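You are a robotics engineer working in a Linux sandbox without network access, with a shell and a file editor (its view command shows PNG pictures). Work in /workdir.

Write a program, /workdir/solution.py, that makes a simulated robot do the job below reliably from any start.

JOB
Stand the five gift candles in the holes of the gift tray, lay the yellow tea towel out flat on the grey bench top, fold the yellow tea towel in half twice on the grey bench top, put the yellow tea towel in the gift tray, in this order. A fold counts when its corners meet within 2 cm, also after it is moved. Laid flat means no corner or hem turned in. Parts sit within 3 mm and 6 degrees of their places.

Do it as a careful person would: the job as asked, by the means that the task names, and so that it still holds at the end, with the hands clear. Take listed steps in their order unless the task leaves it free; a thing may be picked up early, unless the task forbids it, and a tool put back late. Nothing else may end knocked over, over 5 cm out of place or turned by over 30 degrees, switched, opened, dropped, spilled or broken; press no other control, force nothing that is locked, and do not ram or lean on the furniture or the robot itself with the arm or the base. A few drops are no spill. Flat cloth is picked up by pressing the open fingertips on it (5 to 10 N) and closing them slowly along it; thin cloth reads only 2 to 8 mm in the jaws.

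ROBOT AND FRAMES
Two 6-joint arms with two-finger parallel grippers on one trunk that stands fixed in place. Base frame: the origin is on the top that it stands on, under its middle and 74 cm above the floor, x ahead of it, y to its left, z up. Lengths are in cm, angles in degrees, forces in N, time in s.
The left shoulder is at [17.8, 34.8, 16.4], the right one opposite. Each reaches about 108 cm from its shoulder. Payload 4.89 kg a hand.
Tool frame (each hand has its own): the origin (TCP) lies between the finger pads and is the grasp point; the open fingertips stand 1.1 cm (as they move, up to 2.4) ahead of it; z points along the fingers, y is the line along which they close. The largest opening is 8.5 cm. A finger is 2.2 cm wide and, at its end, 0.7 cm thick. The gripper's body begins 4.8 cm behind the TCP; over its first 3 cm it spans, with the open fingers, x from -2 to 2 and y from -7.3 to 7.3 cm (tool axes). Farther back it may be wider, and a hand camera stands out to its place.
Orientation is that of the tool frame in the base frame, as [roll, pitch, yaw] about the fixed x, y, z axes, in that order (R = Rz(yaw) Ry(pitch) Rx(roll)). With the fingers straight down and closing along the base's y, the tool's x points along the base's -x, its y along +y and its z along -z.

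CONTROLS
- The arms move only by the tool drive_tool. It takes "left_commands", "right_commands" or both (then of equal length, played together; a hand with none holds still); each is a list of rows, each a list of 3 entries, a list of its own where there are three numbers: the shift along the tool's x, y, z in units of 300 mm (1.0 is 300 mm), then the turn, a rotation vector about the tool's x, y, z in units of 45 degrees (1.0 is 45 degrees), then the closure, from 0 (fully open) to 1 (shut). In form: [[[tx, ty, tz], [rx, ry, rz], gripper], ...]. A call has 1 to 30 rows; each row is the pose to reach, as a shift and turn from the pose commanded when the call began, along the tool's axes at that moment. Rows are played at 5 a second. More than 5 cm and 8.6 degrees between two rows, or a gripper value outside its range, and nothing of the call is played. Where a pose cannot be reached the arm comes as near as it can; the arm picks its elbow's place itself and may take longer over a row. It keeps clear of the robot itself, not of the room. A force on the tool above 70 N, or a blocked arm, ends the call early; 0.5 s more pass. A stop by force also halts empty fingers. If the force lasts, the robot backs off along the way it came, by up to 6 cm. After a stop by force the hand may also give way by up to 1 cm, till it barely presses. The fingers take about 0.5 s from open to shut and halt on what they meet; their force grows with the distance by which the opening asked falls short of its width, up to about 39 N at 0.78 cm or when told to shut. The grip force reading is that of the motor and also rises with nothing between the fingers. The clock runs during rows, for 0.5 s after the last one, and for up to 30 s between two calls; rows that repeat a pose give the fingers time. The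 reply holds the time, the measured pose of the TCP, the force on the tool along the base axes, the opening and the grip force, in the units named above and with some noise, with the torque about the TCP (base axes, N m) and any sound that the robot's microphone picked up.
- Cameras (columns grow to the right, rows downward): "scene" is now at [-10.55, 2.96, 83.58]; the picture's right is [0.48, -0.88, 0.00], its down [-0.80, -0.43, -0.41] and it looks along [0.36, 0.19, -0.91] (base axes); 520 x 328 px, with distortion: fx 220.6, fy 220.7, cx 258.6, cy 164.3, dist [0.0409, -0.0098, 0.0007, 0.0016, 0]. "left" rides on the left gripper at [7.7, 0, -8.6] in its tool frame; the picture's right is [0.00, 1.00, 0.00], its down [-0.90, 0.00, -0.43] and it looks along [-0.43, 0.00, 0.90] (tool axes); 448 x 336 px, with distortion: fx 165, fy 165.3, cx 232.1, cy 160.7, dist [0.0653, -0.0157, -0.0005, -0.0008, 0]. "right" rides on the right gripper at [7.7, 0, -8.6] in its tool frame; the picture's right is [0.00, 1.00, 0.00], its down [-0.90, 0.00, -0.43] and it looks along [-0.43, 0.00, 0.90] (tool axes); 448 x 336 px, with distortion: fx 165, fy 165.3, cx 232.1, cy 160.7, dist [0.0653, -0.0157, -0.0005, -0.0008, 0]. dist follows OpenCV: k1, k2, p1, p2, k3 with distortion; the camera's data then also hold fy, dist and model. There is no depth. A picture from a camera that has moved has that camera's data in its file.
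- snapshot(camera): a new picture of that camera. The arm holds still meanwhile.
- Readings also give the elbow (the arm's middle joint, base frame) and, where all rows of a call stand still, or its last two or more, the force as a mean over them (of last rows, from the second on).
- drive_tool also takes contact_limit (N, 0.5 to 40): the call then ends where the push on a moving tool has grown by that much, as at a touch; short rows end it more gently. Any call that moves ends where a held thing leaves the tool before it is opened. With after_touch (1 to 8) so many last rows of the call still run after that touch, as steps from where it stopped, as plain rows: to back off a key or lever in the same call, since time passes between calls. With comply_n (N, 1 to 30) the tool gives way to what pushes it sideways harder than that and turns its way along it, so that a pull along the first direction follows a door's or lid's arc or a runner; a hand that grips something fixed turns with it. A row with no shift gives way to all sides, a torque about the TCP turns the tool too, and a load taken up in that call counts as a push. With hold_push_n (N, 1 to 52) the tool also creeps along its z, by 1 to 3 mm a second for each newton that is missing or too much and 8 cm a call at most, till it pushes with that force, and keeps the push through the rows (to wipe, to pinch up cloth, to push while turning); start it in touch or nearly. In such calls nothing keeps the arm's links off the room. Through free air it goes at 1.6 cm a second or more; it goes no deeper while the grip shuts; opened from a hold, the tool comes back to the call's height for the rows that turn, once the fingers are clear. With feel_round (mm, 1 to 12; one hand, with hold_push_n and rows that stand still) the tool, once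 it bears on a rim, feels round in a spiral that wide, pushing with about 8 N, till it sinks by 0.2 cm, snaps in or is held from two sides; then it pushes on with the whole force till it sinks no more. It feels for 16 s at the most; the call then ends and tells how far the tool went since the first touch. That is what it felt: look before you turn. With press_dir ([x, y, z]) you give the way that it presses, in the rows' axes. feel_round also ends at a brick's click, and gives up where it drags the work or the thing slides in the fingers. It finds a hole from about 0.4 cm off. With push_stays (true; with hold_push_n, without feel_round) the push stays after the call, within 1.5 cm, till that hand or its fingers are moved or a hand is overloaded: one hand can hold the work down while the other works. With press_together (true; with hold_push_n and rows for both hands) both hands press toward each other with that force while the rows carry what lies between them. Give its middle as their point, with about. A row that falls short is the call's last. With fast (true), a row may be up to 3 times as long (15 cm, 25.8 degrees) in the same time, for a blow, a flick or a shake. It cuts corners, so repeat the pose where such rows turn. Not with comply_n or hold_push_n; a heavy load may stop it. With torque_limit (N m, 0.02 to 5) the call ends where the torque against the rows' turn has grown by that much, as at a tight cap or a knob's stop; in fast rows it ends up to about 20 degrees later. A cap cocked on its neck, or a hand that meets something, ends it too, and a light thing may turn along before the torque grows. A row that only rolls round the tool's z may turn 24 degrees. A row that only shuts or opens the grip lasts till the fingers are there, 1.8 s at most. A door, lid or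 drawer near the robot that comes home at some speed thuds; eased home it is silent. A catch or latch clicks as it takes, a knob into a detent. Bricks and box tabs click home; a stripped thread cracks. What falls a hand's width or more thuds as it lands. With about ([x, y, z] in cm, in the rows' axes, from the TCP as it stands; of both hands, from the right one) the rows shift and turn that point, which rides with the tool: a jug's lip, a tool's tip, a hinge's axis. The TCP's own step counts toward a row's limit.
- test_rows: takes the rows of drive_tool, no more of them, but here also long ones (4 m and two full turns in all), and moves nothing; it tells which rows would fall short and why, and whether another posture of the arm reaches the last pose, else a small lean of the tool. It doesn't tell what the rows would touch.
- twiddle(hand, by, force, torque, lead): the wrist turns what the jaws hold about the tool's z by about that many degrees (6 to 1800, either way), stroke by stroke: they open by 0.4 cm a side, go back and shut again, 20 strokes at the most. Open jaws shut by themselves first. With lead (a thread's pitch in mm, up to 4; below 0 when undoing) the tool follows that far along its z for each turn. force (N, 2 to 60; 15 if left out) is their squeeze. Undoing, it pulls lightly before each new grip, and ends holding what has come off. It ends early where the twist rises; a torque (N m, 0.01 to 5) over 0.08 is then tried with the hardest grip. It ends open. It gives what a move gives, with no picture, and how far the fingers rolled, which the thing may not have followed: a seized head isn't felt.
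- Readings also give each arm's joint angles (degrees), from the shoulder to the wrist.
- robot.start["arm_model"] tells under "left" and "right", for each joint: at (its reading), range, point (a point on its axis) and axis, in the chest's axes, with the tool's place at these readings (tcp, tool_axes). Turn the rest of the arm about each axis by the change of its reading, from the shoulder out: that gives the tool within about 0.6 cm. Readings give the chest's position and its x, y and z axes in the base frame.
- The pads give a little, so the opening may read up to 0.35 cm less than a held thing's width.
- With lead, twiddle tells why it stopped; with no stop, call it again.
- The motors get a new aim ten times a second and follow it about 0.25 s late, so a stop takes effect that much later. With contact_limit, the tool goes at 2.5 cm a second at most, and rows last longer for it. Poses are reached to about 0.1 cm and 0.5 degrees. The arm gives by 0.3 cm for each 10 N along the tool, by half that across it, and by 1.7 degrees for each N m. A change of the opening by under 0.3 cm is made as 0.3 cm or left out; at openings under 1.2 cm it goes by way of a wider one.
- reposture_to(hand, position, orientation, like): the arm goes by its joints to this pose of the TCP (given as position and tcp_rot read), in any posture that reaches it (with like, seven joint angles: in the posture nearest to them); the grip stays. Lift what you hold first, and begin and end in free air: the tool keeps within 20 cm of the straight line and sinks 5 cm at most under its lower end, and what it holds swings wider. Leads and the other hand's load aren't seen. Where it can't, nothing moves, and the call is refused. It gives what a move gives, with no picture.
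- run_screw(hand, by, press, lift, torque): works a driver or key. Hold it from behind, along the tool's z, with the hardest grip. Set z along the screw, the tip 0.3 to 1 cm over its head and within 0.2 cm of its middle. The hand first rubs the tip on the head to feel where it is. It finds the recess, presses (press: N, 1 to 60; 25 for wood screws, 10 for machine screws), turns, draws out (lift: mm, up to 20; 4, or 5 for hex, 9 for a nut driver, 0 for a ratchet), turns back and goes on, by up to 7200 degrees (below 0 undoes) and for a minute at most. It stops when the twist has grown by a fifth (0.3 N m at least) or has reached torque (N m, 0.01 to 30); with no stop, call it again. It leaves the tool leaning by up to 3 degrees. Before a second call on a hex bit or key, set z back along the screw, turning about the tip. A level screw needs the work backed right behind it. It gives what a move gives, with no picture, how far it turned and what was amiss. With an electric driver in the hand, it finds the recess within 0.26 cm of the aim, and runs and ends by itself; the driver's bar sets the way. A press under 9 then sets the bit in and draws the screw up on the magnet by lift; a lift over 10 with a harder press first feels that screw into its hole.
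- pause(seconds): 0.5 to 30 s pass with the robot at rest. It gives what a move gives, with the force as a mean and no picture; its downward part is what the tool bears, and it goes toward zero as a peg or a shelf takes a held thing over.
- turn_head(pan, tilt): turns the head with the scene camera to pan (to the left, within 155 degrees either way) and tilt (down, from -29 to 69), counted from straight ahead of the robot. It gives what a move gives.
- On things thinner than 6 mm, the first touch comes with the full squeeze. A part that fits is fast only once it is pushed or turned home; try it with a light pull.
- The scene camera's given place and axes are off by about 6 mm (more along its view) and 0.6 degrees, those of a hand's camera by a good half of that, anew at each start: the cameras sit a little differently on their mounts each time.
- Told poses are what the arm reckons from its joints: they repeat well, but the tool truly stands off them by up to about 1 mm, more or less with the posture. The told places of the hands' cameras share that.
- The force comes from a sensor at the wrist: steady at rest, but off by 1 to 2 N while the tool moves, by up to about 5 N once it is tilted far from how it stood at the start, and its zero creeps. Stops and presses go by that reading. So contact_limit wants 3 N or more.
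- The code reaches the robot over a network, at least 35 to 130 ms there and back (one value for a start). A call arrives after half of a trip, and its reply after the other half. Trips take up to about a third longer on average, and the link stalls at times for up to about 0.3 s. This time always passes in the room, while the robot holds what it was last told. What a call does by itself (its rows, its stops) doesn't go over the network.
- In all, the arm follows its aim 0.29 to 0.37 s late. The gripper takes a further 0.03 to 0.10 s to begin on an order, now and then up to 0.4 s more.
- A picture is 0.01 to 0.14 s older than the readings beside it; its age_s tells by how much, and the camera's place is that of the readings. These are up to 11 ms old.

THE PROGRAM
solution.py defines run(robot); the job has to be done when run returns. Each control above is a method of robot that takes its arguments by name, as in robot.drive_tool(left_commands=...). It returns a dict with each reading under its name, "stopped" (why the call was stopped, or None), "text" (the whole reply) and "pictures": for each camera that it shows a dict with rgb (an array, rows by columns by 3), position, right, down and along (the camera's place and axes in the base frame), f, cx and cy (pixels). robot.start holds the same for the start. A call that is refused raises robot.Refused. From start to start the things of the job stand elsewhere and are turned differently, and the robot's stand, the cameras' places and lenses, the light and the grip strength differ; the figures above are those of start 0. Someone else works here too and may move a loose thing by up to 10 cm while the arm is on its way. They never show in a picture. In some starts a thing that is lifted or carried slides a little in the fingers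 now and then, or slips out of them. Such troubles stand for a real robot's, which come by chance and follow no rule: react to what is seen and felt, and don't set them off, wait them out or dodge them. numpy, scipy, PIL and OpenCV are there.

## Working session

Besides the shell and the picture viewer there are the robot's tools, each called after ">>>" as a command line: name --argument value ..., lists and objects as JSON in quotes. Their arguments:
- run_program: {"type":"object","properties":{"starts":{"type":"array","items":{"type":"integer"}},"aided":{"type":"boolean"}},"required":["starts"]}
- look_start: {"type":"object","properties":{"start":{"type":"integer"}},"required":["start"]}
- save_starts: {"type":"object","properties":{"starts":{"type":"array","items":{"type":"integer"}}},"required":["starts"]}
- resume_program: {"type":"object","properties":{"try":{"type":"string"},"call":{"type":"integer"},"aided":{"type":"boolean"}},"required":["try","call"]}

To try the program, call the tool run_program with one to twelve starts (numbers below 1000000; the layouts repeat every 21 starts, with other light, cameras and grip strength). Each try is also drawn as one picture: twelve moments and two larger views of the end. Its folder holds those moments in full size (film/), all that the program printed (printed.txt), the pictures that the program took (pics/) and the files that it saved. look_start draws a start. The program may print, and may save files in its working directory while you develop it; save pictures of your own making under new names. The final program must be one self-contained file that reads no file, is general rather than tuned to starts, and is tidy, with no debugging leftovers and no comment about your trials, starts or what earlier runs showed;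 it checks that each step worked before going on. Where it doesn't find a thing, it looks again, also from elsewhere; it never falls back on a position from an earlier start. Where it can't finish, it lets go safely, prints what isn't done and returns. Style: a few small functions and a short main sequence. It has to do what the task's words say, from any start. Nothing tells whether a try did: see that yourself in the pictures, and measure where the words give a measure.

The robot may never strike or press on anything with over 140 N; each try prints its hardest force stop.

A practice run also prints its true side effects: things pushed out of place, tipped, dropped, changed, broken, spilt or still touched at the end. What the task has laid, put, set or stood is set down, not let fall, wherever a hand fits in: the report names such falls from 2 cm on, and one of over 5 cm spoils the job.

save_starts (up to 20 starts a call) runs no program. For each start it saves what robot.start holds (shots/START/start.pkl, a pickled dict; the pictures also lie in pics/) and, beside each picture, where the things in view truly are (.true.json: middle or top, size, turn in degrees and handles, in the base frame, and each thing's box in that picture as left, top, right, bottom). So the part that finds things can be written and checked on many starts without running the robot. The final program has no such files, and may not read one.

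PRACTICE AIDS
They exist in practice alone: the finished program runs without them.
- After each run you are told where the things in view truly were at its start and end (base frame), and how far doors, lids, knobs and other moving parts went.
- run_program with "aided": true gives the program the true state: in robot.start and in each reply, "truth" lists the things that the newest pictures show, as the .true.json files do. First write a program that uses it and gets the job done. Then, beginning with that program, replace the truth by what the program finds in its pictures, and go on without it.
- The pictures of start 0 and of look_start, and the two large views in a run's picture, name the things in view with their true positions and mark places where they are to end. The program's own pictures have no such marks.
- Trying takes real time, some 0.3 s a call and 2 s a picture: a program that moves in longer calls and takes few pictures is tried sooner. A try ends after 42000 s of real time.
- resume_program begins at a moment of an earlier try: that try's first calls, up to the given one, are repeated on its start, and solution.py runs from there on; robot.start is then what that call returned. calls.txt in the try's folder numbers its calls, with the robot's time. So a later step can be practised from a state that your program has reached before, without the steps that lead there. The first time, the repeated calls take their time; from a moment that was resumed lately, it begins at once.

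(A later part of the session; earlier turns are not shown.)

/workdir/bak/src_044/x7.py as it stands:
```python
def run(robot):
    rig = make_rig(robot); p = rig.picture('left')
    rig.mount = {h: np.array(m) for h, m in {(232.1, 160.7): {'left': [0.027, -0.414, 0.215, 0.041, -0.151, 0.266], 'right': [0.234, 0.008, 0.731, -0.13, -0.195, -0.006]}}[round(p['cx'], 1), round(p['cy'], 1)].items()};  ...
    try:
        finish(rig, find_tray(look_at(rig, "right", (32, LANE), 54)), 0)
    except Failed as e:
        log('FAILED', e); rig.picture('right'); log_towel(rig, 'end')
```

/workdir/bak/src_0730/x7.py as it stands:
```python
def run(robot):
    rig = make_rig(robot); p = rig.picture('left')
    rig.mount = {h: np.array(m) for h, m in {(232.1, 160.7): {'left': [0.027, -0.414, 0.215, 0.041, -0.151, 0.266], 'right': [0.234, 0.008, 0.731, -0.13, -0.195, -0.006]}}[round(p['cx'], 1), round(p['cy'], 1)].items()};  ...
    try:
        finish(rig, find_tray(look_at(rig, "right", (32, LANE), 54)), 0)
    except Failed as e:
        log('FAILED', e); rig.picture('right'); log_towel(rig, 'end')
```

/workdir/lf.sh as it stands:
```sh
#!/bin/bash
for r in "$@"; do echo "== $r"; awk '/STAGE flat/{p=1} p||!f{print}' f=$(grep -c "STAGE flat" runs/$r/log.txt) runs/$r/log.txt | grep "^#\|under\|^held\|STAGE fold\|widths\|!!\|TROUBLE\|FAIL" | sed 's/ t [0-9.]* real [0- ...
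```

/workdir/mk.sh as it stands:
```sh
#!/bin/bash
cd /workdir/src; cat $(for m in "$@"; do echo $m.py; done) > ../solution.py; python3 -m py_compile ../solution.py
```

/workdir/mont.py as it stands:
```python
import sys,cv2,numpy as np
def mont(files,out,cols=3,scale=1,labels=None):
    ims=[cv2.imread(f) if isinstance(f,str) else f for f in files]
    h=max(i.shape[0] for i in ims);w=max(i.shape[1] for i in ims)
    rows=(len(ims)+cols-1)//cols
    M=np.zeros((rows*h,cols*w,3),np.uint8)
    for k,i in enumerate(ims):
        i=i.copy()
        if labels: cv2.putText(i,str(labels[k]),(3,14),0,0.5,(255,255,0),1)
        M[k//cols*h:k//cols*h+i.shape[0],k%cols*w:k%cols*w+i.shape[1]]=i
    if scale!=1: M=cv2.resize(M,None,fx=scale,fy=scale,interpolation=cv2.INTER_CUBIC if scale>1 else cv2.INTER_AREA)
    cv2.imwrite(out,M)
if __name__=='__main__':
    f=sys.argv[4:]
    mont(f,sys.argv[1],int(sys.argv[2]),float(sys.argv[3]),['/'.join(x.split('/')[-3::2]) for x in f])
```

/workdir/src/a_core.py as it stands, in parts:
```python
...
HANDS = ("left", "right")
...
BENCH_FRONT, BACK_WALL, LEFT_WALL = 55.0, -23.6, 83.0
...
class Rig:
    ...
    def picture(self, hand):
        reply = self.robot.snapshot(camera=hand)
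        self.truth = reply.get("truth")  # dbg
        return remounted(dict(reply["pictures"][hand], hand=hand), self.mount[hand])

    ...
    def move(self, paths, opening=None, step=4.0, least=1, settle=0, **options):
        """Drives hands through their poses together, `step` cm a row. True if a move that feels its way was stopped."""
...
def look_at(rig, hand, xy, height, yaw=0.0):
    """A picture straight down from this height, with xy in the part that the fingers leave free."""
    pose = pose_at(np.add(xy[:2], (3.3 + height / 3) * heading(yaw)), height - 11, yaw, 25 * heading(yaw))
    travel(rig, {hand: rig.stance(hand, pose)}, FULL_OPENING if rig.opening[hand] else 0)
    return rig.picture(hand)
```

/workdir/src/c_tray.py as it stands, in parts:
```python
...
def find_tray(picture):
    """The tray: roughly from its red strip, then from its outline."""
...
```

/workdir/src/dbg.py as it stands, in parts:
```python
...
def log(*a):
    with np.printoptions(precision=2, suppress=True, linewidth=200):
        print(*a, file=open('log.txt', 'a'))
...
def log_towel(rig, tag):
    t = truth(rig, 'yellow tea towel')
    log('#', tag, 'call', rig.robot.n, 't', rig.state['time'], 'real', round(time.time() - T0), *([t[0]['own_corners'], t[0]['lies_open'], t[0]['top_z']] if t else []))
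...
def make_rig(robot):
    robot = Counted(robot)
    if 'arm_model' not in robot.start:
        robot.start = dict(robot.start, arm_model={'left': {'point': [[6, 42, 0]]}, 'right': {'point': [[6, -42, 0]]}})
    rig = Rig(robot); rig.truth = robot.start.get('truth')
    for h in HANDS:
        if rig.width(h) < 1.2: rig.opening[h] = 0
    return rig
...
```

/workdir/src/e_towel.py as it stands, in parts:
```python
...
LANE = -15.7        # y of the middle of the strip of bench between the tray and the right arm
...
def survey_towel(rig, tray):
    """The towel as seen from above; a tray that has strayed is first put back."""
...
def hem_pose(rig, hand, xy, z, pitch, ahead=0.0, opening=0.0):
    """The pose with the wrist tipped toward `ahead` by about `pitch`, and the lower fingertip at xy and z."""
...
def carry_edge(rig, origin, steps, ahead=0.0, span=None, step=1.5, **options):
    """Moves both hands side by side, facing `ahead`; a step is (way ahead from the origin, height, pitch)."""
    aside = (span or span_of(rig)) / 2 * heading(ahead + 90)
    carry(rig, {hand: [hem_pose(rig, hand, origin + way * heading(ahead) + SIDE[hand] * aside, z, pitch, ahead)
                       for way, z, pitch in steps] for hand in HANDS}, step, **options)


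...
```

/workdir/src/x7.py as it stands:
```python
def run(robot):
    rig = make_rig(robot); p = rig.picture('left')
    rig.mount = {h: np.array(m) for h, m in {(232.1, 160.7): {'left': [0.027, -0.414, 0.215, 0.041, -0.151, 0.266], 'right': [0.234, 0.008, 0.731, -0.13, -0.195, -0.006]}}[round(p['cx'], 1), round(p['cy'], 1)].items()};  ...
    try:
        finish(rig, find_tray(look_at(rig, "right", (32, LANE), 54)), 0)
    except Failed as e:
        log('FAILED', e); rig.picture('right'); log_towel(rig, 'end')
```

View /workdir/runs/044_start124/film.png

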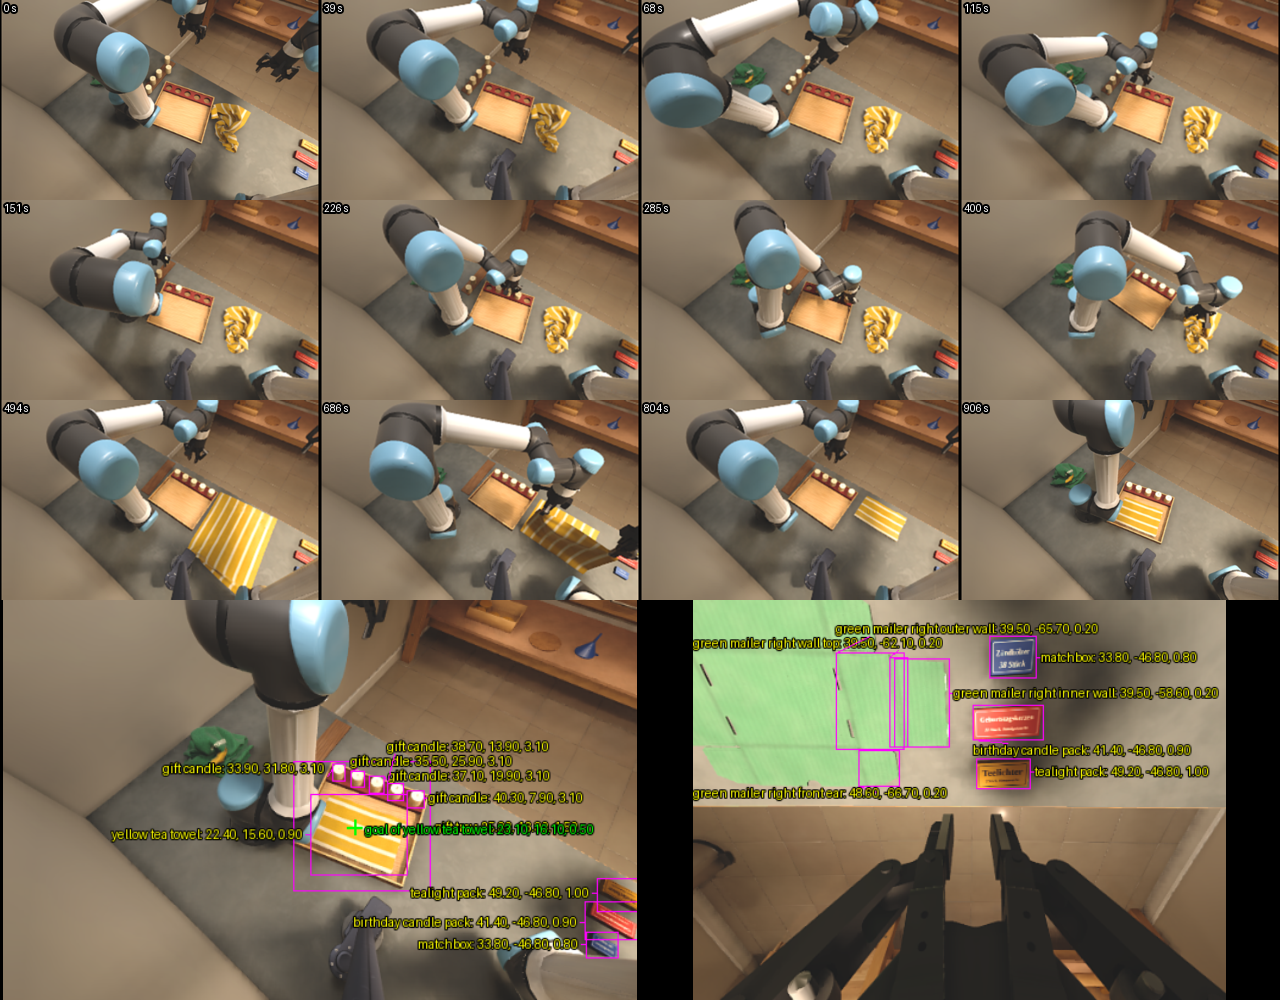

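```bash
cd /workdir && ./lf.sh 044_start124 | head -48; ./lf.sh 044_start115 | head -24; ./lf.sh 044_start107 | head -26
```

```text
== 044_start124
survey 279 5.4,-32.8,0.1 | 6.1,1.8,0.1 | 55.4,1.0,0.1 | 55.0,-32.9,0.1 ^0.6
survey 287 7.7,-33.1,0.1 | 8.1,1.4,0.1 | 57.4,1.0,-0.1 | 56.9,-32.8,-0.9 ^0.6
widths [0.2,0.23]
held 1.75
carry 293 48.9,-32.8,0.2 | 48.2,1.7,0.1 | 41.3,0.9,45.8 | 41.2,-31.3,43.6 ^45.8
under [48.2  1.8] [ 48.8 -32.8]
carry 298 48.7,-32.8,0.3 | 48.1,1.7,0.1 | 38.7,1.0,12.4 | 38.9,-31.3,10.0 ^12.4
under [48.   1.8] [ 48.6 -32.6]
carry 302 48.8,-32.9,0.3 | 48.2,1.7,0.1 | 48.4,1.2,2.9 | 47.1,-31.1,1.4 ^2.9
slip_out 304 48.8,-32.8,0.3 | 48.2,1.7,0.1 | 48.1,1.3,2.5 | 47.1,-30.9,1.5 ^2.9
slip_out 306 48.8,-32.9,0.1 | 48.2,1.7,0.1 | 48.8,1.5,0.3 | 48.3,-31.3,0.3 ^1.7
slip_out 308 48.8,-32.9,0.1 | 48.2,1.7,0.1 | 48.8,1.5,0.3 | 48.3,-31.3,0.3 ^1.7
survey 311 48.8,-32.9,0.1 | 48.2,1.7,0.1 | 48.8,1.5,0.3 | 48.3,-31.3,0.3 ^1.7
STAGE fold 311 [0.7 1.7] 1.7 [36.9,-15.6,0.2]
survey 320 20.8,-24.8,0.1 | 55.5,-24.7,0.1 | 55.5,-24.9,0.3 | 22.2,-24.3,0.3 ^1.5
survey 328 22.2,-24.3,0.1 | 56.9,-24.6,0.0 | 57.0,-24.9,0.2 | 23.7,-23.8,0.3 ^1.5
widths [0.26,0.33]
held 2.25
carry 334 51.9,-24.2,1.3 | 43.8,-24.4,29.8 | 43.7,-24.6,30.1 | 49.7,-23.3,1.0 ^30.5
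under [51.4 -0.2] [ 52.   -24.21]
carry 338 51.6,-24.3,1.3 | 42.1,-24.3,11.6 | 42.1,-24.5,11.9 | 49.5,-23.3,0.9 ^12.4
under [51.4 -0.2] [ 51.81 -24.21]
carry 342 52.0,-24.2,0.3 | 51.1,-24.0,2.4 | 51.4,-24.2,2.8 | 49.5,-23.2,0.2 ^2.9
slip_out 344 51.9,-24.3,0.2 | 51.1,-24.0,2.6 | 51.4,-24.2,3.0 | 49.5,-23.2,0.3 ^3.1
slip_out 346 51.9,-24.3,0.2 | 51.8,-24.2,0.5 | 52.1,-24.4,0.7 | 49.5,-23.2,0.2 ^1.8
slip_out 348 51.9,-24.3,0.2 | 51.8,-24.2,0.5 | 52.1,-24.4,0.7 | 49.5,-23.2,0.2 ^1.8
survey 351 51.9,-24.3,0.2 | 51.8,-24.2,0.5 | 52.1,-24.4,0.7 | 49.5,-23.2,0.2 ^1.8
STAGE fold 351 [0.3 0.4 0.5 2.5 2.6 2.9] 1.8 [43.4,-12.7,0.4]
survey 354 51.9,-24.3,0.2 | 51.8,-24.2,0.5 | 52.1,-24.4,0.7 | 49.5,-23.2,0.2 ^1.8
survey 362 57.3,-24.3,0.2 | 57.2,-24.1,0.5 | 57.5,-24.4,0.7 | 54.9,-23.2,0.2 ^1.8
widths [0.53,0.49]
carry 368 43.3,-8.7,24.7 | 43.1,-8.6,24.7 | 43.2,-8.8,25.0 | 41.8,-7.7,22.1 ^25.1
carry 371 37.2,9.4,3.9 | 37.0,9.5,3.8 | 37.1,9.3,4.2 | 35.7,10.4,1.3 ^4.4
slip_out 373 37.2,9.7,4.3 | 36.9,9.7,4.5 | 36.8,9.4,4.7 | 35.4,10.4,1.5 ^4.7
slip_out 375 37.9,9.6,3.3 | 37.8,9.6,3.4 | 37.6,9.3,3.5 | 36.6,10.1,1.5 ^3.5
slip_out 377 38.7,9.2,0.7 | 38.6,9.3,1.2 | 38.4,9.0,1.3 | 36.3,10.2,0.7 ^2.1
STAGE fold 380 [0.4 0.5 0.7 2.5 2.5 2.6] 2.1 [30.2,20.8,0.9]
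== 044_start115
survey 418 7.1,1.5,1.4 | 6.4,-32.5,1.1 | 55.3,-34.0,0.1 | 55.6,0.0,1.4 ^1.4
survey 426 8.6,1.2,1.4 | 7.9,-32.7,1.2 | 57.0,-34.1,0.1 | 57.0,0.0,1.4 ^1.4
widths [0.19,0.17]
held 1.92
carry 432 53.0,0.6,0.1 | 53.7,-33.5,0.1 | 41.2,-34.1,44.8 | 41.3,0.1,44.9 ^44.9
under [52.   0.2] [ 50.8 -33.8]
carry 437 50.7,0.5,0.1 | 50.2,-33.7,0.2 | 41.0,-33.3,11.3 | 42.2,0.7,11.3 ^11.4
under [51.  0.] [ 50.2 -33.6]
carry 441 50.8,0.5,0.1 | 50.2,-33.7,0.2 | 49.6,-33.7,2.3 | 50.4,0.3,2.2 ^2.3
slip_out 443 50.8,0.5,0.1 | 50.2,-33.7,0.2 | 48.9,-33.8,2.2 | 49.3,0.1,2.7 ^2.7
slip_out 445 50.8,0.5,0.1 | 50.2,-33.7,0.1 | 49.8,-33.9,0.3 | 50.1,0.0,2.3 ^2.3
slip_out 447 50.8,0.5,0.1 | 50.2,-33.7,0.1 | 49.8,-33.9,0.3 | 50.1,0.0,2.3 ^2.3
survey 450 50.8,0.5,0.1 | 50.2,-33.7,0.1 | 49.8,-33.9,0.3 | 50.1,0.0,2.3 ^2.3
STAGE fold 450 [0.5 2.4] 2.3 [38.6,-16.4,0.2]
survey 459 55.6,-24.8,0.1 | 21.0,-25.7,0.1 | 20.8,-25.1,0.3 | 55.0,-24.3,2.0 ^2.0
survey 467 57.3,-24.8,-0.4 | 22.9,-25.4,0.1 | 22.7,-24.8,0.3 | 57.1,-24.1,1.8 ^1.8
widths [0.31,0.29]
held 2.16
carry 473 43.8,-24.9,29.5 | 52.3,-25.0,0.6 | 51.6,-25.2,0.1 | 43.6,-24.6,30.2 ^30.2
under [52.2 -0.6] [ 52.2 -25.2]
carry 477 42.3,-24.9,11.3 | 52.2,-24.8,0.8 | 51.6,-25.2,0.1 | 42.3,-24.6,11.9 ^12.0
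under [52.  -0.6] [ 52.  -25.2]
carry 481 51.2,-25.1,2.2 | 52.3,-24.9,0.6 | 51.7,-25.2,0.1 | 51.6,-24.7,2.8 ^2.8
== 044_start107
survey 364 55.6,1.2,0.1 | 55.6,-32.8,0.1 | 6.3,-32.9,0.3 | 6.3,1.5,0.3 ^0.7
survey 372 56.9,1.1,-1.2 | 56.8,-33.1,-1.5 | 8.2,-33.0,0.3 | 8.1,1.2,0.1 ^0.6
survey 380 57.0,1.0,-2.1 | 57.0,-33.3,-2.3 | 9.6,-33.3,0.3 | 9.3,1.0,0.1 ^0.6
widths [0.28,0.28]
held 1.45
carry 386 41.3,0.6,44.5 | 41.2,-32.7,44.2 | 46.7,-32.9,0.1 | 45.9,1.4,0.1 ^46.1
under [46.   1.4] [ 46.8 -33. ]
carry 391 36.7,0.4,10.6 | 37.2,-32.7,10.3 | 46.6,-32.9,0.1 | 45.8,1.3,0.4 ^12.1
under [45.8  1.2] [ 46.4 -33. ]
carry 395 45.1,0.5,1.7 | 45.5,-32.6,1.6 | 46.7,-32.9,0.1 | 45.8,1.4,0.3 ^2.9
slip_out 397 44.9,0.5,1.7 | 45.5,-32.6,1.6 | 46.7,-32.9,0.1 | 45.7,1.4,0.7 ^2.9
slip_out 399 48.5,0.3,0.1 | 47.3,-32.7,0.1 | 46.6,-32.9,0.1 | 45.8,1.5,0.1 ^2.0
slip_out 401 48.5,0.3,0.1 | 47.3,-32.7,0.1 | 46.6,-32.9,0.1 | 45.8,1.5,0.1 ^2.0
survey 404 48.5,0.3,0.1 | 47.3,-32.7,0.1 | 46.6,-32.9,0.1 | 45.8,1.5,0.1 ^2.0
STAGE fold 404 [0.7 3. ] 2.0 [35.7,-16.2,0.3]
survey 413 54.1,-26.4,0.2 | 20.8,-24.0,0.1 | 20.6,-23.8,0.1 | 55.2,-23.4,0.1 ^1.8
survey 421 57.3,-26.2,0.1 | 23.8,-24.7,0.1 | 23.7,-24.6,0.1 | 58.2,-23.4,-0.6 ^1.8
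widths [0.36,0.4]
held 2.56
carry 427 43.9,-26.2,29.9 | 52.4,-27.5,0.7 | 52.1,-25.4,0.3 | 43.8,-22.9,30.8 ^30.8
under [56.8 -3.6] [ 52. -27.]
carry 431 41.4,-28.2,30.1 | 51.4,-28.4,0.5 | 50.9,-26.3,0.3 | 41.3,-24.9,30.9 ^30.9
under [51.  -4.4] [ 51.2 -28.4]
carry 435 41.5,-29.3,12.1 | 51.4,-28.3,1.0 | 50.9,-26.3,0.4 | 41.3,-26.1,13.0 ^13.0
under [50.6 -4.4] [ 51.18 -28.  ]
```

```bash
cd /workdir && cat > pn.py <<'EOF'
"""pn.py cols scale run:call run:call ...  -> v/a.png, the program's pictures by call number."""
import sys,glob
from mont import mont
fs=[];ls=[]
for a in sys.argv[3:]:
    r,ns=a.split(':'); r=glob.glob('runs/'+r)[0]
    F=dict(zip([int(l.split()[0]) for l in open(r+'/calls.txt') if 'snapshot' in l][::-1],sorted((f for f in glob.glob(r+'/pics/*.png') if '/000_' not in f),key=lambda f:int(f.split('/')[-1].split('_')[0]))[::-1]))
    for n in ns.split(','):
        if int(n) in F: fs.append(F[int(n)]); ls.append(r.split('start')[1]+':'+n)
        else: print('no',n)
mont(fs,'v/a.png',int(sys.argv[1]),float(sys.argv[2]),ls)
EOF
python3 pn.py 3 1.0 '044*124:279,287,293' '044*107:364,372,380' '044*115:418,426,450'; for r in 124 107; do grep -A2 "survey call \(279\|287\|364\|372\|380\) " runs/044_start$r/log.txt | grep -v "^   \." | cut -c1-200; done; grep " \. \(28[89]\|29[0-2]\) " runs/044_start124/log.txt
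```

```text
# survey call 279 t 636.5 real 1033 [[5.4, -32.8, 0.1], [6.1, 1.8, 0.1], [55.4, 1.0, 0.1], [55.0, -32.9, 0.1]] 1.0 0.6
  area 1720 [55.43  1.37] [ 55.16 -32.83] [6.02 2.03] [  5.39 -32.78]
--
# survey call 287 t 655.7 real 1059 [[7.7, -33.1, 0.1], [8.1, 1.4, 0.1], [57.4, 1.0, -0.1], [56.9, -32.8, -0.9]] 0.99 0.6
  area 1717 [57.4  1.4] [ 56.6 -32.8] [8.  1.6] [  7.4 -33.2]
# survey call 364 t 836.8 real 1722 [[55.6, 1.2, 0.1], [55.6, -32.8, 0.1], [6.3, -32.9, 0.3], [6.3, 1.5, 0.3]] 1.0 0.7
  area 1713 [55.59  1.61] [ 55.61 -32.79] [6.39 1.59] [  6.41 -33.41]
--
# survey call 372 t 853.6 real 1754 [[56.9, 1.1, -1.2], [56.8, -33.1, -1.5], [8.2, -33.0, 0.3], [8.1, 1.2, 0.1]] 0.99 0.6
  area 1702 [56.4   1.62] [ 56.2  -33.19] [7.99 1.2 ] [  7.82 -34.71]
--
# survey call 380 t 870.0 real 1780 [[57.0, 1.0, -2.1], [57.0, -33.3, -2.3], [9.6, -33.3, 0.3], [9.3, 1.0, 0.1]] 0.97 0.6
  area 1654 [56.59  1.41] [ 56.82 -33.19] [9.18 0.99] [  8.42 -33.82]
   . 288 t=661.8 left [ 59.42  -1.25   0.27  50.2    0.07 -90.05] F [0.9, -0.1, 3.3] w 6.83 0.1
   . 288 t=661.8 right [ 59.46 -30.33   0.25  49.8   -0.26  89.7 ] F [-1.1, 0.4, -0.4] w 7.03 0.0
   . 289 t=664.9 left [ 54.95  -1.19   3.99  50.2    0.07 -90.05] F [0.4, 1.1, 3.1] w 6.83 0.1
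   . 289 t=664.9 right [ 54.89 -30.1    4.03  50.2    0.39  90.06] F [-0.7, 0.5, -0.8] w 7.03 0.1
   . 290 t=668.2 left [ 57.31  -1.21   2.14  50.6   -0.   -90.  ] F [-2.0, 1.2, 11.9] w 0.2 42.8
   . 290 t=668.2 right [ 57.21 -30.26   2.06  50.3    0.09  90.1 ] F [-5.5, -0.1, 5.8] w 0.23 21.6
   . 291 t=675.0 left [ 59.86  -1.27  43.74  -0.9    0.   -90.1 ] F [-0.4, 0.1, -0.2] w 0.2 43.2
   . 291 t=675.0 right [ 60.42 -30.49  43.75  -0.1   -0.4   90.  ] F [-0.7, 0.2, 0.3] w 0.23 22.5
   . 292 t=679.1 left [ 41.28  -1.17  45.88  -0.2   -0.1  -90.1 ] F [-0.3, -0.8, -0.5] w 0.2 42.6
   . 292 t=679.1 right [ 41.19 -30.18  45.9   -0.1    0.3   90.  ] F [-0.1, 0.2, -0.2] w 0.23 22.9
```

View /workdir/v/a.png

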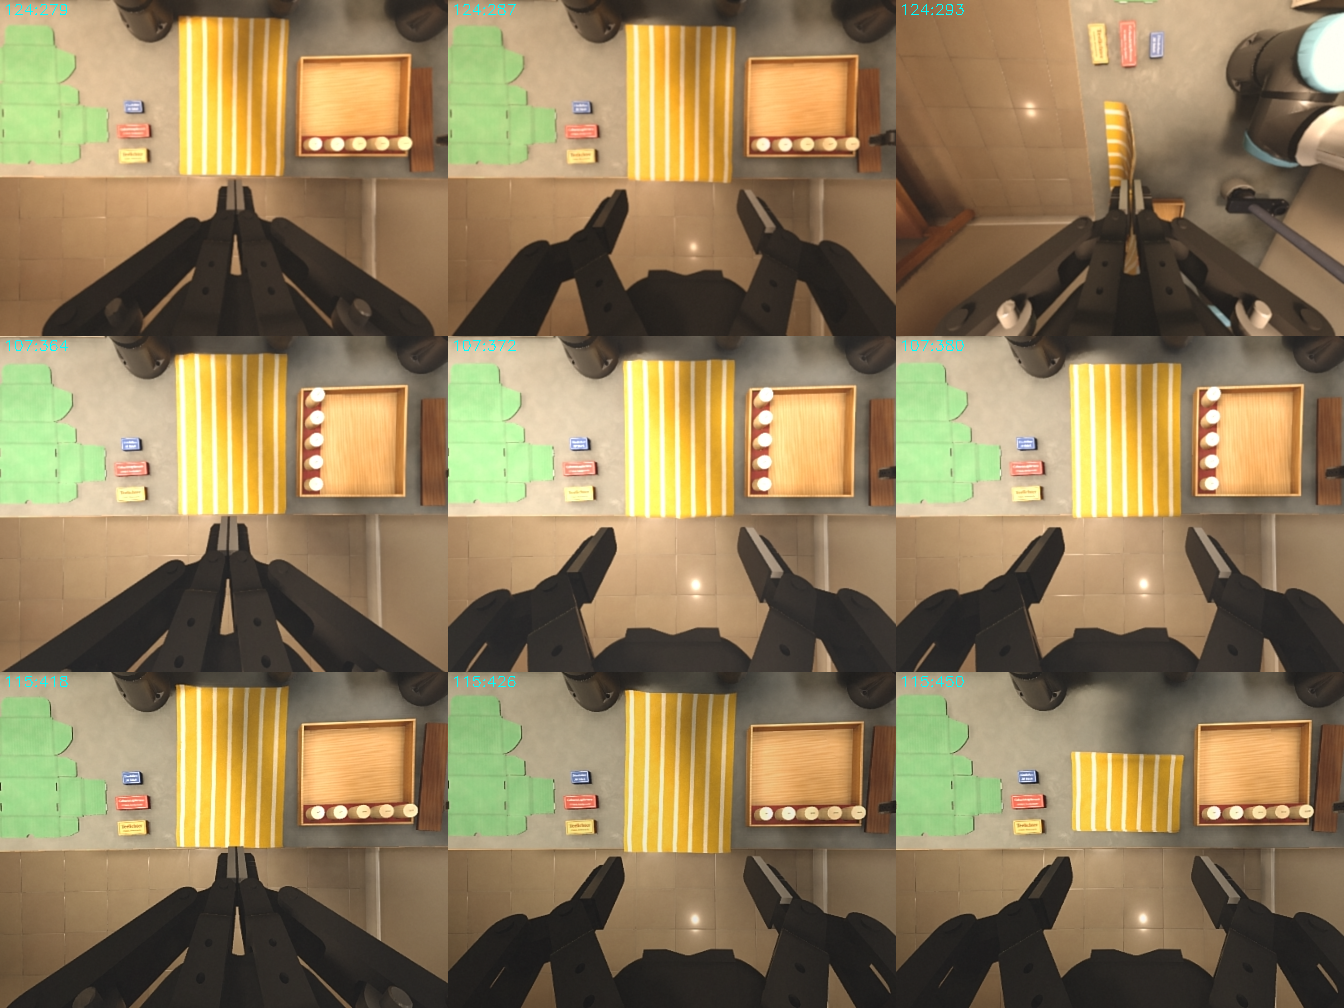

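```bash
cd /workdir && cat > mkx.py <<'EOF'
"""Builds a resume experiment: mkx.py module run ; the module defines trial(rig, tray)."""
import sys,os
mt=[l for l in open(f'runs/{sys.argv[2]}/log.txt') if l.startswith('mount')][0][6:].strip()
open('src/x7.py','w').write(f'''def run(robot):
    rig = make_rig(robot)
    rig.mount = {{h: np.array(m) for h, m in {mt}.items()}}; log('mount', {mt})
    try:
        trial(rig, find_tray(look_at(rig, "right", (32, LANE), 54)))
    except Failed as e:
        log('FAILED', e); rig.picture('right'); log_towel(rig, 'end')
''')
os.system(f'./mk.sh a_core dbg b_vision c_tray d_candle d_handle d_room e_towel f_main {sys.argv[1]} x7')
EOF
cat > src/y1.py <<'EOF'
def trial(rig, tray):
    towel = survey_towel(rig, tray); ys = towel.far[:, 1] + (-2.6, 2.6)
    def poses(*places, opening=7):
        return {hand: [hem_pose(rig, hand, (BENCH_FRONT + out, y), z, 50, 0, opening) for out, z in places] for hand, y in zip(HANDS, ys)}
    def see(tag): rig.picture('right'); log_towel(rig, tag)
    way_in = (2, 9), (5.5, 2), (5.5, -3.5), (1.4, -3.5), (1.35, -1.5), (1.3, -0.8), (1.3, -0.3), (0.9, 0.3)
    rig.move(poses(*way_in[:3]), 7, settle=2); see('out')
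    for w in way_in[3:]:
        rig.move(poses(w), step=0.8); see(str(w))
    for o, x in ((4.5, 0.76), (2.5, 0.64), (1.3, 0.57), (0, 0.5)):
        rig.move(poses((x, 0.3), opening=o), o, least=4); see(f'open{o}')
    carry_edge(rig, (BENCH_FRONT, ys.mean()), [(1.5, 6, 40)], step=1.5)
EOF
python3 mkx.py y1 044_start124
```

```text
(no output)
```

>>> resume_program --try "044_start124" --call 287 --aided true

```text
start 124: the program ran to its end; ended at 683 s after 27 calls; force stops 0; side effects: gs towel is still touched; picture: runs/045_start124/film.png
truly, at the start (base frame, cm): gift tray middle [26.0, 16.8, 1.5], turned 15.0 degrees; gift candle middle [50.7, 45.8, 3.5], turned 94.0 degrees; gift candle middle [44.3, 40.2, 3.5], turned -161.0 degrees; gift candle middle [37.7, 43.1, 3.5], turned 93.0 degrees; gift candle middle [30.9, 42.8, 3.5], turned 93.0 degrees; gift candle middle [24.2, 40.7, 3.5], turned -63.0 degrees; yellow tea towel middle [33.1, -8.8, 2.0], its own corners [[22.0, -13.9, 0.1], [28.0, -6.8, 0.1], [34.6, -2.7, 2.3], [50.2, -16.4, 0.1]], 25% lying open; grey bench top top [15.7, -10.4, 0.0], turned -90.0 degrees; gift tray top [23.2, 16.1, 0.5], turned 15.0 degrees; candle board middle [37.7, 43.1, 0.5], turned 93.0 degrees
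truly, at the end (base frame, cm): gift tray middle [33.9, 21.1, 1.5], turned 0.0 degrees; gift candle middle [45.4, 21.1, 3.1], turned 66.0 degrees; gift candle middle [45.3, 27.4, 3.1], turned 161.0 degrees; gift candle middle [45.5, 15.0, 3.1], turned 55.0 degrees; gift candle middle [45.4, 8.7, 3.1], turned -66.0 degrees; yellow tea towel middle [35.0, -15.8, 0.9], its own corners [[10.2, -33.1, 0.1], [10.5, 1.3, 0.1], [57.8, 0.9, 7.4], [56.7, -31.0, 5.5]], 98% lying open; grey bench top top [15.7, -10.4, 0.0], turned -90.0 degrees; gift tray top [31.0, 21.0, 0.5], turned 0.0 degrees; tealight pack middle [49.2, -46.8, 1.0], turned 93.0 degrees; birthday candle pack middle [41.4, -46.8, 0.9], turned 93.0 degrees; matchbox middle [33.8, -46.8, 0.8], turned 93.0 degrees
truly, parts that move: green mailer right inner wall turns from 90 (shut) to 0 (open) degrees: 0 at the start, 0 to 0 on the way, 0 at the end; green mailer right wall top turns from 90 (shut) to 0 (open) degrees: 0 at the start, 0 to 0 on the way, 0 at the end; green mailer right front ear turns from 90 (shut) to 0 (open) degrees: -0 at the start, -0 to -0 on the way, -0 at the end; green mailer right outer wall turns from 90 (shut) to 0 (open) degrees: -0 at the start, -0 to -0 on the way, -0 at the end
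```

```bash
cd /workdir; ./lf.sh 045_start124; python3 pn.py 3 1.0 '045*124:6,8,10,12,14,16,18,20,22,24,26,27,5,7,9,11,13,15,17,19,21,23,25'; grep " \. " runs/045_start124/log.txt | grep right
```

```text
== 045_start124
survey 5 7.7,-33.1,0.1 | 8.1,1.4,0.1 | 57.4,1.0,-0.1 | 56.9,-32.8,-0.9 ^0.6
out 7 7.7,-33.1,0.1 | 8.1,1.4,0.1 | 57.4,1.0,-0.1 | 56.9,-32.8,-0.9 ^0.6
(1.4,-3.5) 9 7.7,-33.1,0.1 | 8.1,1.4,0.1 | 57.4,1.0,-0.1 | 56.9,-32.8,-0.9 ^0.6
(1.35,-1.5) 11 7.7,-33.1,0.1 | 8.1,1.4,0.1 | 57.4,1.0,-0.1 | 56.7,-32.8,-0.9 ^0.6
(1.3,-0.8) 13 7.7,-33.1,0.1 | 8.1,1.4,0.1 | 57.4,1.0,0.3 | 56.7,-32.8,-0.3 ^1.1
(1.3,-0.3) 15 7.7,-33.1,0.1 | 8.1,1.4,0.1 | 57.4,1.0,0.7 | 56.6,-32.8,0.2 ^1.4
(0.9,0.3) 17 7.7,-33.1,0.1 | 8.1,1.4,0.1 | 57.0,0.9,1.5 | 56.3,-32.7,1.0 ^2.1
open4.5 19 7.7,-33.1,0.1 | 8.1,1.4,0.1 | 57.1,0.9,1.5 | 56.1,-32.8,0.8 ^2.0
open2.5 21 7.7,-33.1,0.1 | 8.1,1.4,0.1 | 57.1,0.9,1.5 | 55.8,-32.8,1.3 ^2.5
open1.3 23 7.7,-33.1,0.1 | 8.1,1.4,0.1 | 56.9,0.9,1.8 | 56.1,-32.6,0.9 ^2.0
open0 25 8.0,-33.2,0.1 | 8.3,1.3,0.1 | 57.1,0.8,1.9 | 55.4,-31.1,0.5 ^1.9
carry 27 10.2,-33.1,0.1 | 10.5,1.3,0.1 | 57.8,0.9,7.4 | 56.7,-31.0,5.5 ^7.4
no 6
no 8
no 10
no 12
no 14
no 16
no 18
no 20
no 22
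no 24
no 26
no 27
no 5
no 7
no 9
no 11
no 13
no 15
no 17
no 19
no 21
no 23
no 25
   . 1 t=657.4 right [ 53.27 -15.68  43.    25.    -0.29  -0.24] F [-0.3, -0.3, -0.3] w 8.51 0.1
   . 4 t=660.8 right [ 53.34 -15.76  42.97  25.1    0.62   0.13] F [-0.7, 0.0, -0.5] w 8.51 0.0
   . 6 t=666.9 right [ 59.49 -29.99   0.18  49.9   -0.31  90.04] F [-1.3, 0.4, -0.3] w 7.03 0.0
   . 8 t=669.0 right [ 55.37 -30.15   0.17  50.3   -0.16  89.95] F [-1.0, 0.2, -0.4] w 7.03 0.1
   . 10 t=670.5 right [ 55.32 -30.21   2.29  49.6   -0.09  89.9 ] F [-1.5, 0.5, -0.8] w 7.03 0.0
   . 12 t=671.5 right [ 55.32 -30.19   2.9   50.     0.13  89.76] F [-1.2, 0.3, -1.3] w 7.03 0.0
   . 14 t=672.6 right [ 55.24 -30.28   3.35  50.3    0.28  90.45] F [-1.3, 0.1, -0.8] w 7.03 0.0
   . 16 t=673.6 right [ 54.85 -30.15   4.01  49.9   -0.31  90.04] F [-1.3, 0.4, -0.8] w 7.03 0.1
   . 18 t=675.3 right [ 56.06 -30.21   3.4   50.2   -0.01  89.85] F [-1.1, 0.6, -0.6] w 4.55 0.1
   . 20 t=676.9 right [ 56.57 -30.19   2.88  49.6    0.06  89.81] F [-1.7, 0.6, 0.8] w 2.44 0.1
   . 22 t=679.2 right [ 56.92 -30.25   2.53  50.7    0.    90.  ] F [-4.9, -1.7, 6.4] w 1.35 7.9
   . 24 t=680.8 right [ 57.21 -30.21   2.06  50.5    0.09  90.1 ] F [-8.6, -1.3, 16.4] w 0.2 30.3
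   . 26 t=682.5 right [ 58.17 -30.12   7.41  39.1    0.15  90.06] F [-0.8, 0.4, -0.9] w 0.2 30.4Traceback (most recent call last):
  File "/workdir/pn.py", line 11, in <module>
    mont(fs,'v/a.png',int(sys.argv[1]),float(sys.argv[2]),ls)
    ~~~~^^^^^^^^^^^^^^^^^^^^^^^^^^^^^^^^^^^^^^^^^^^^^^^^^^^^^
  File "/workdir/mont.py", line 4, in mont
    h=max(i.shape[0] for i in ims);w=max(i.shape[1] for i in ims)
ValueError: max() iterable argument is empty
```

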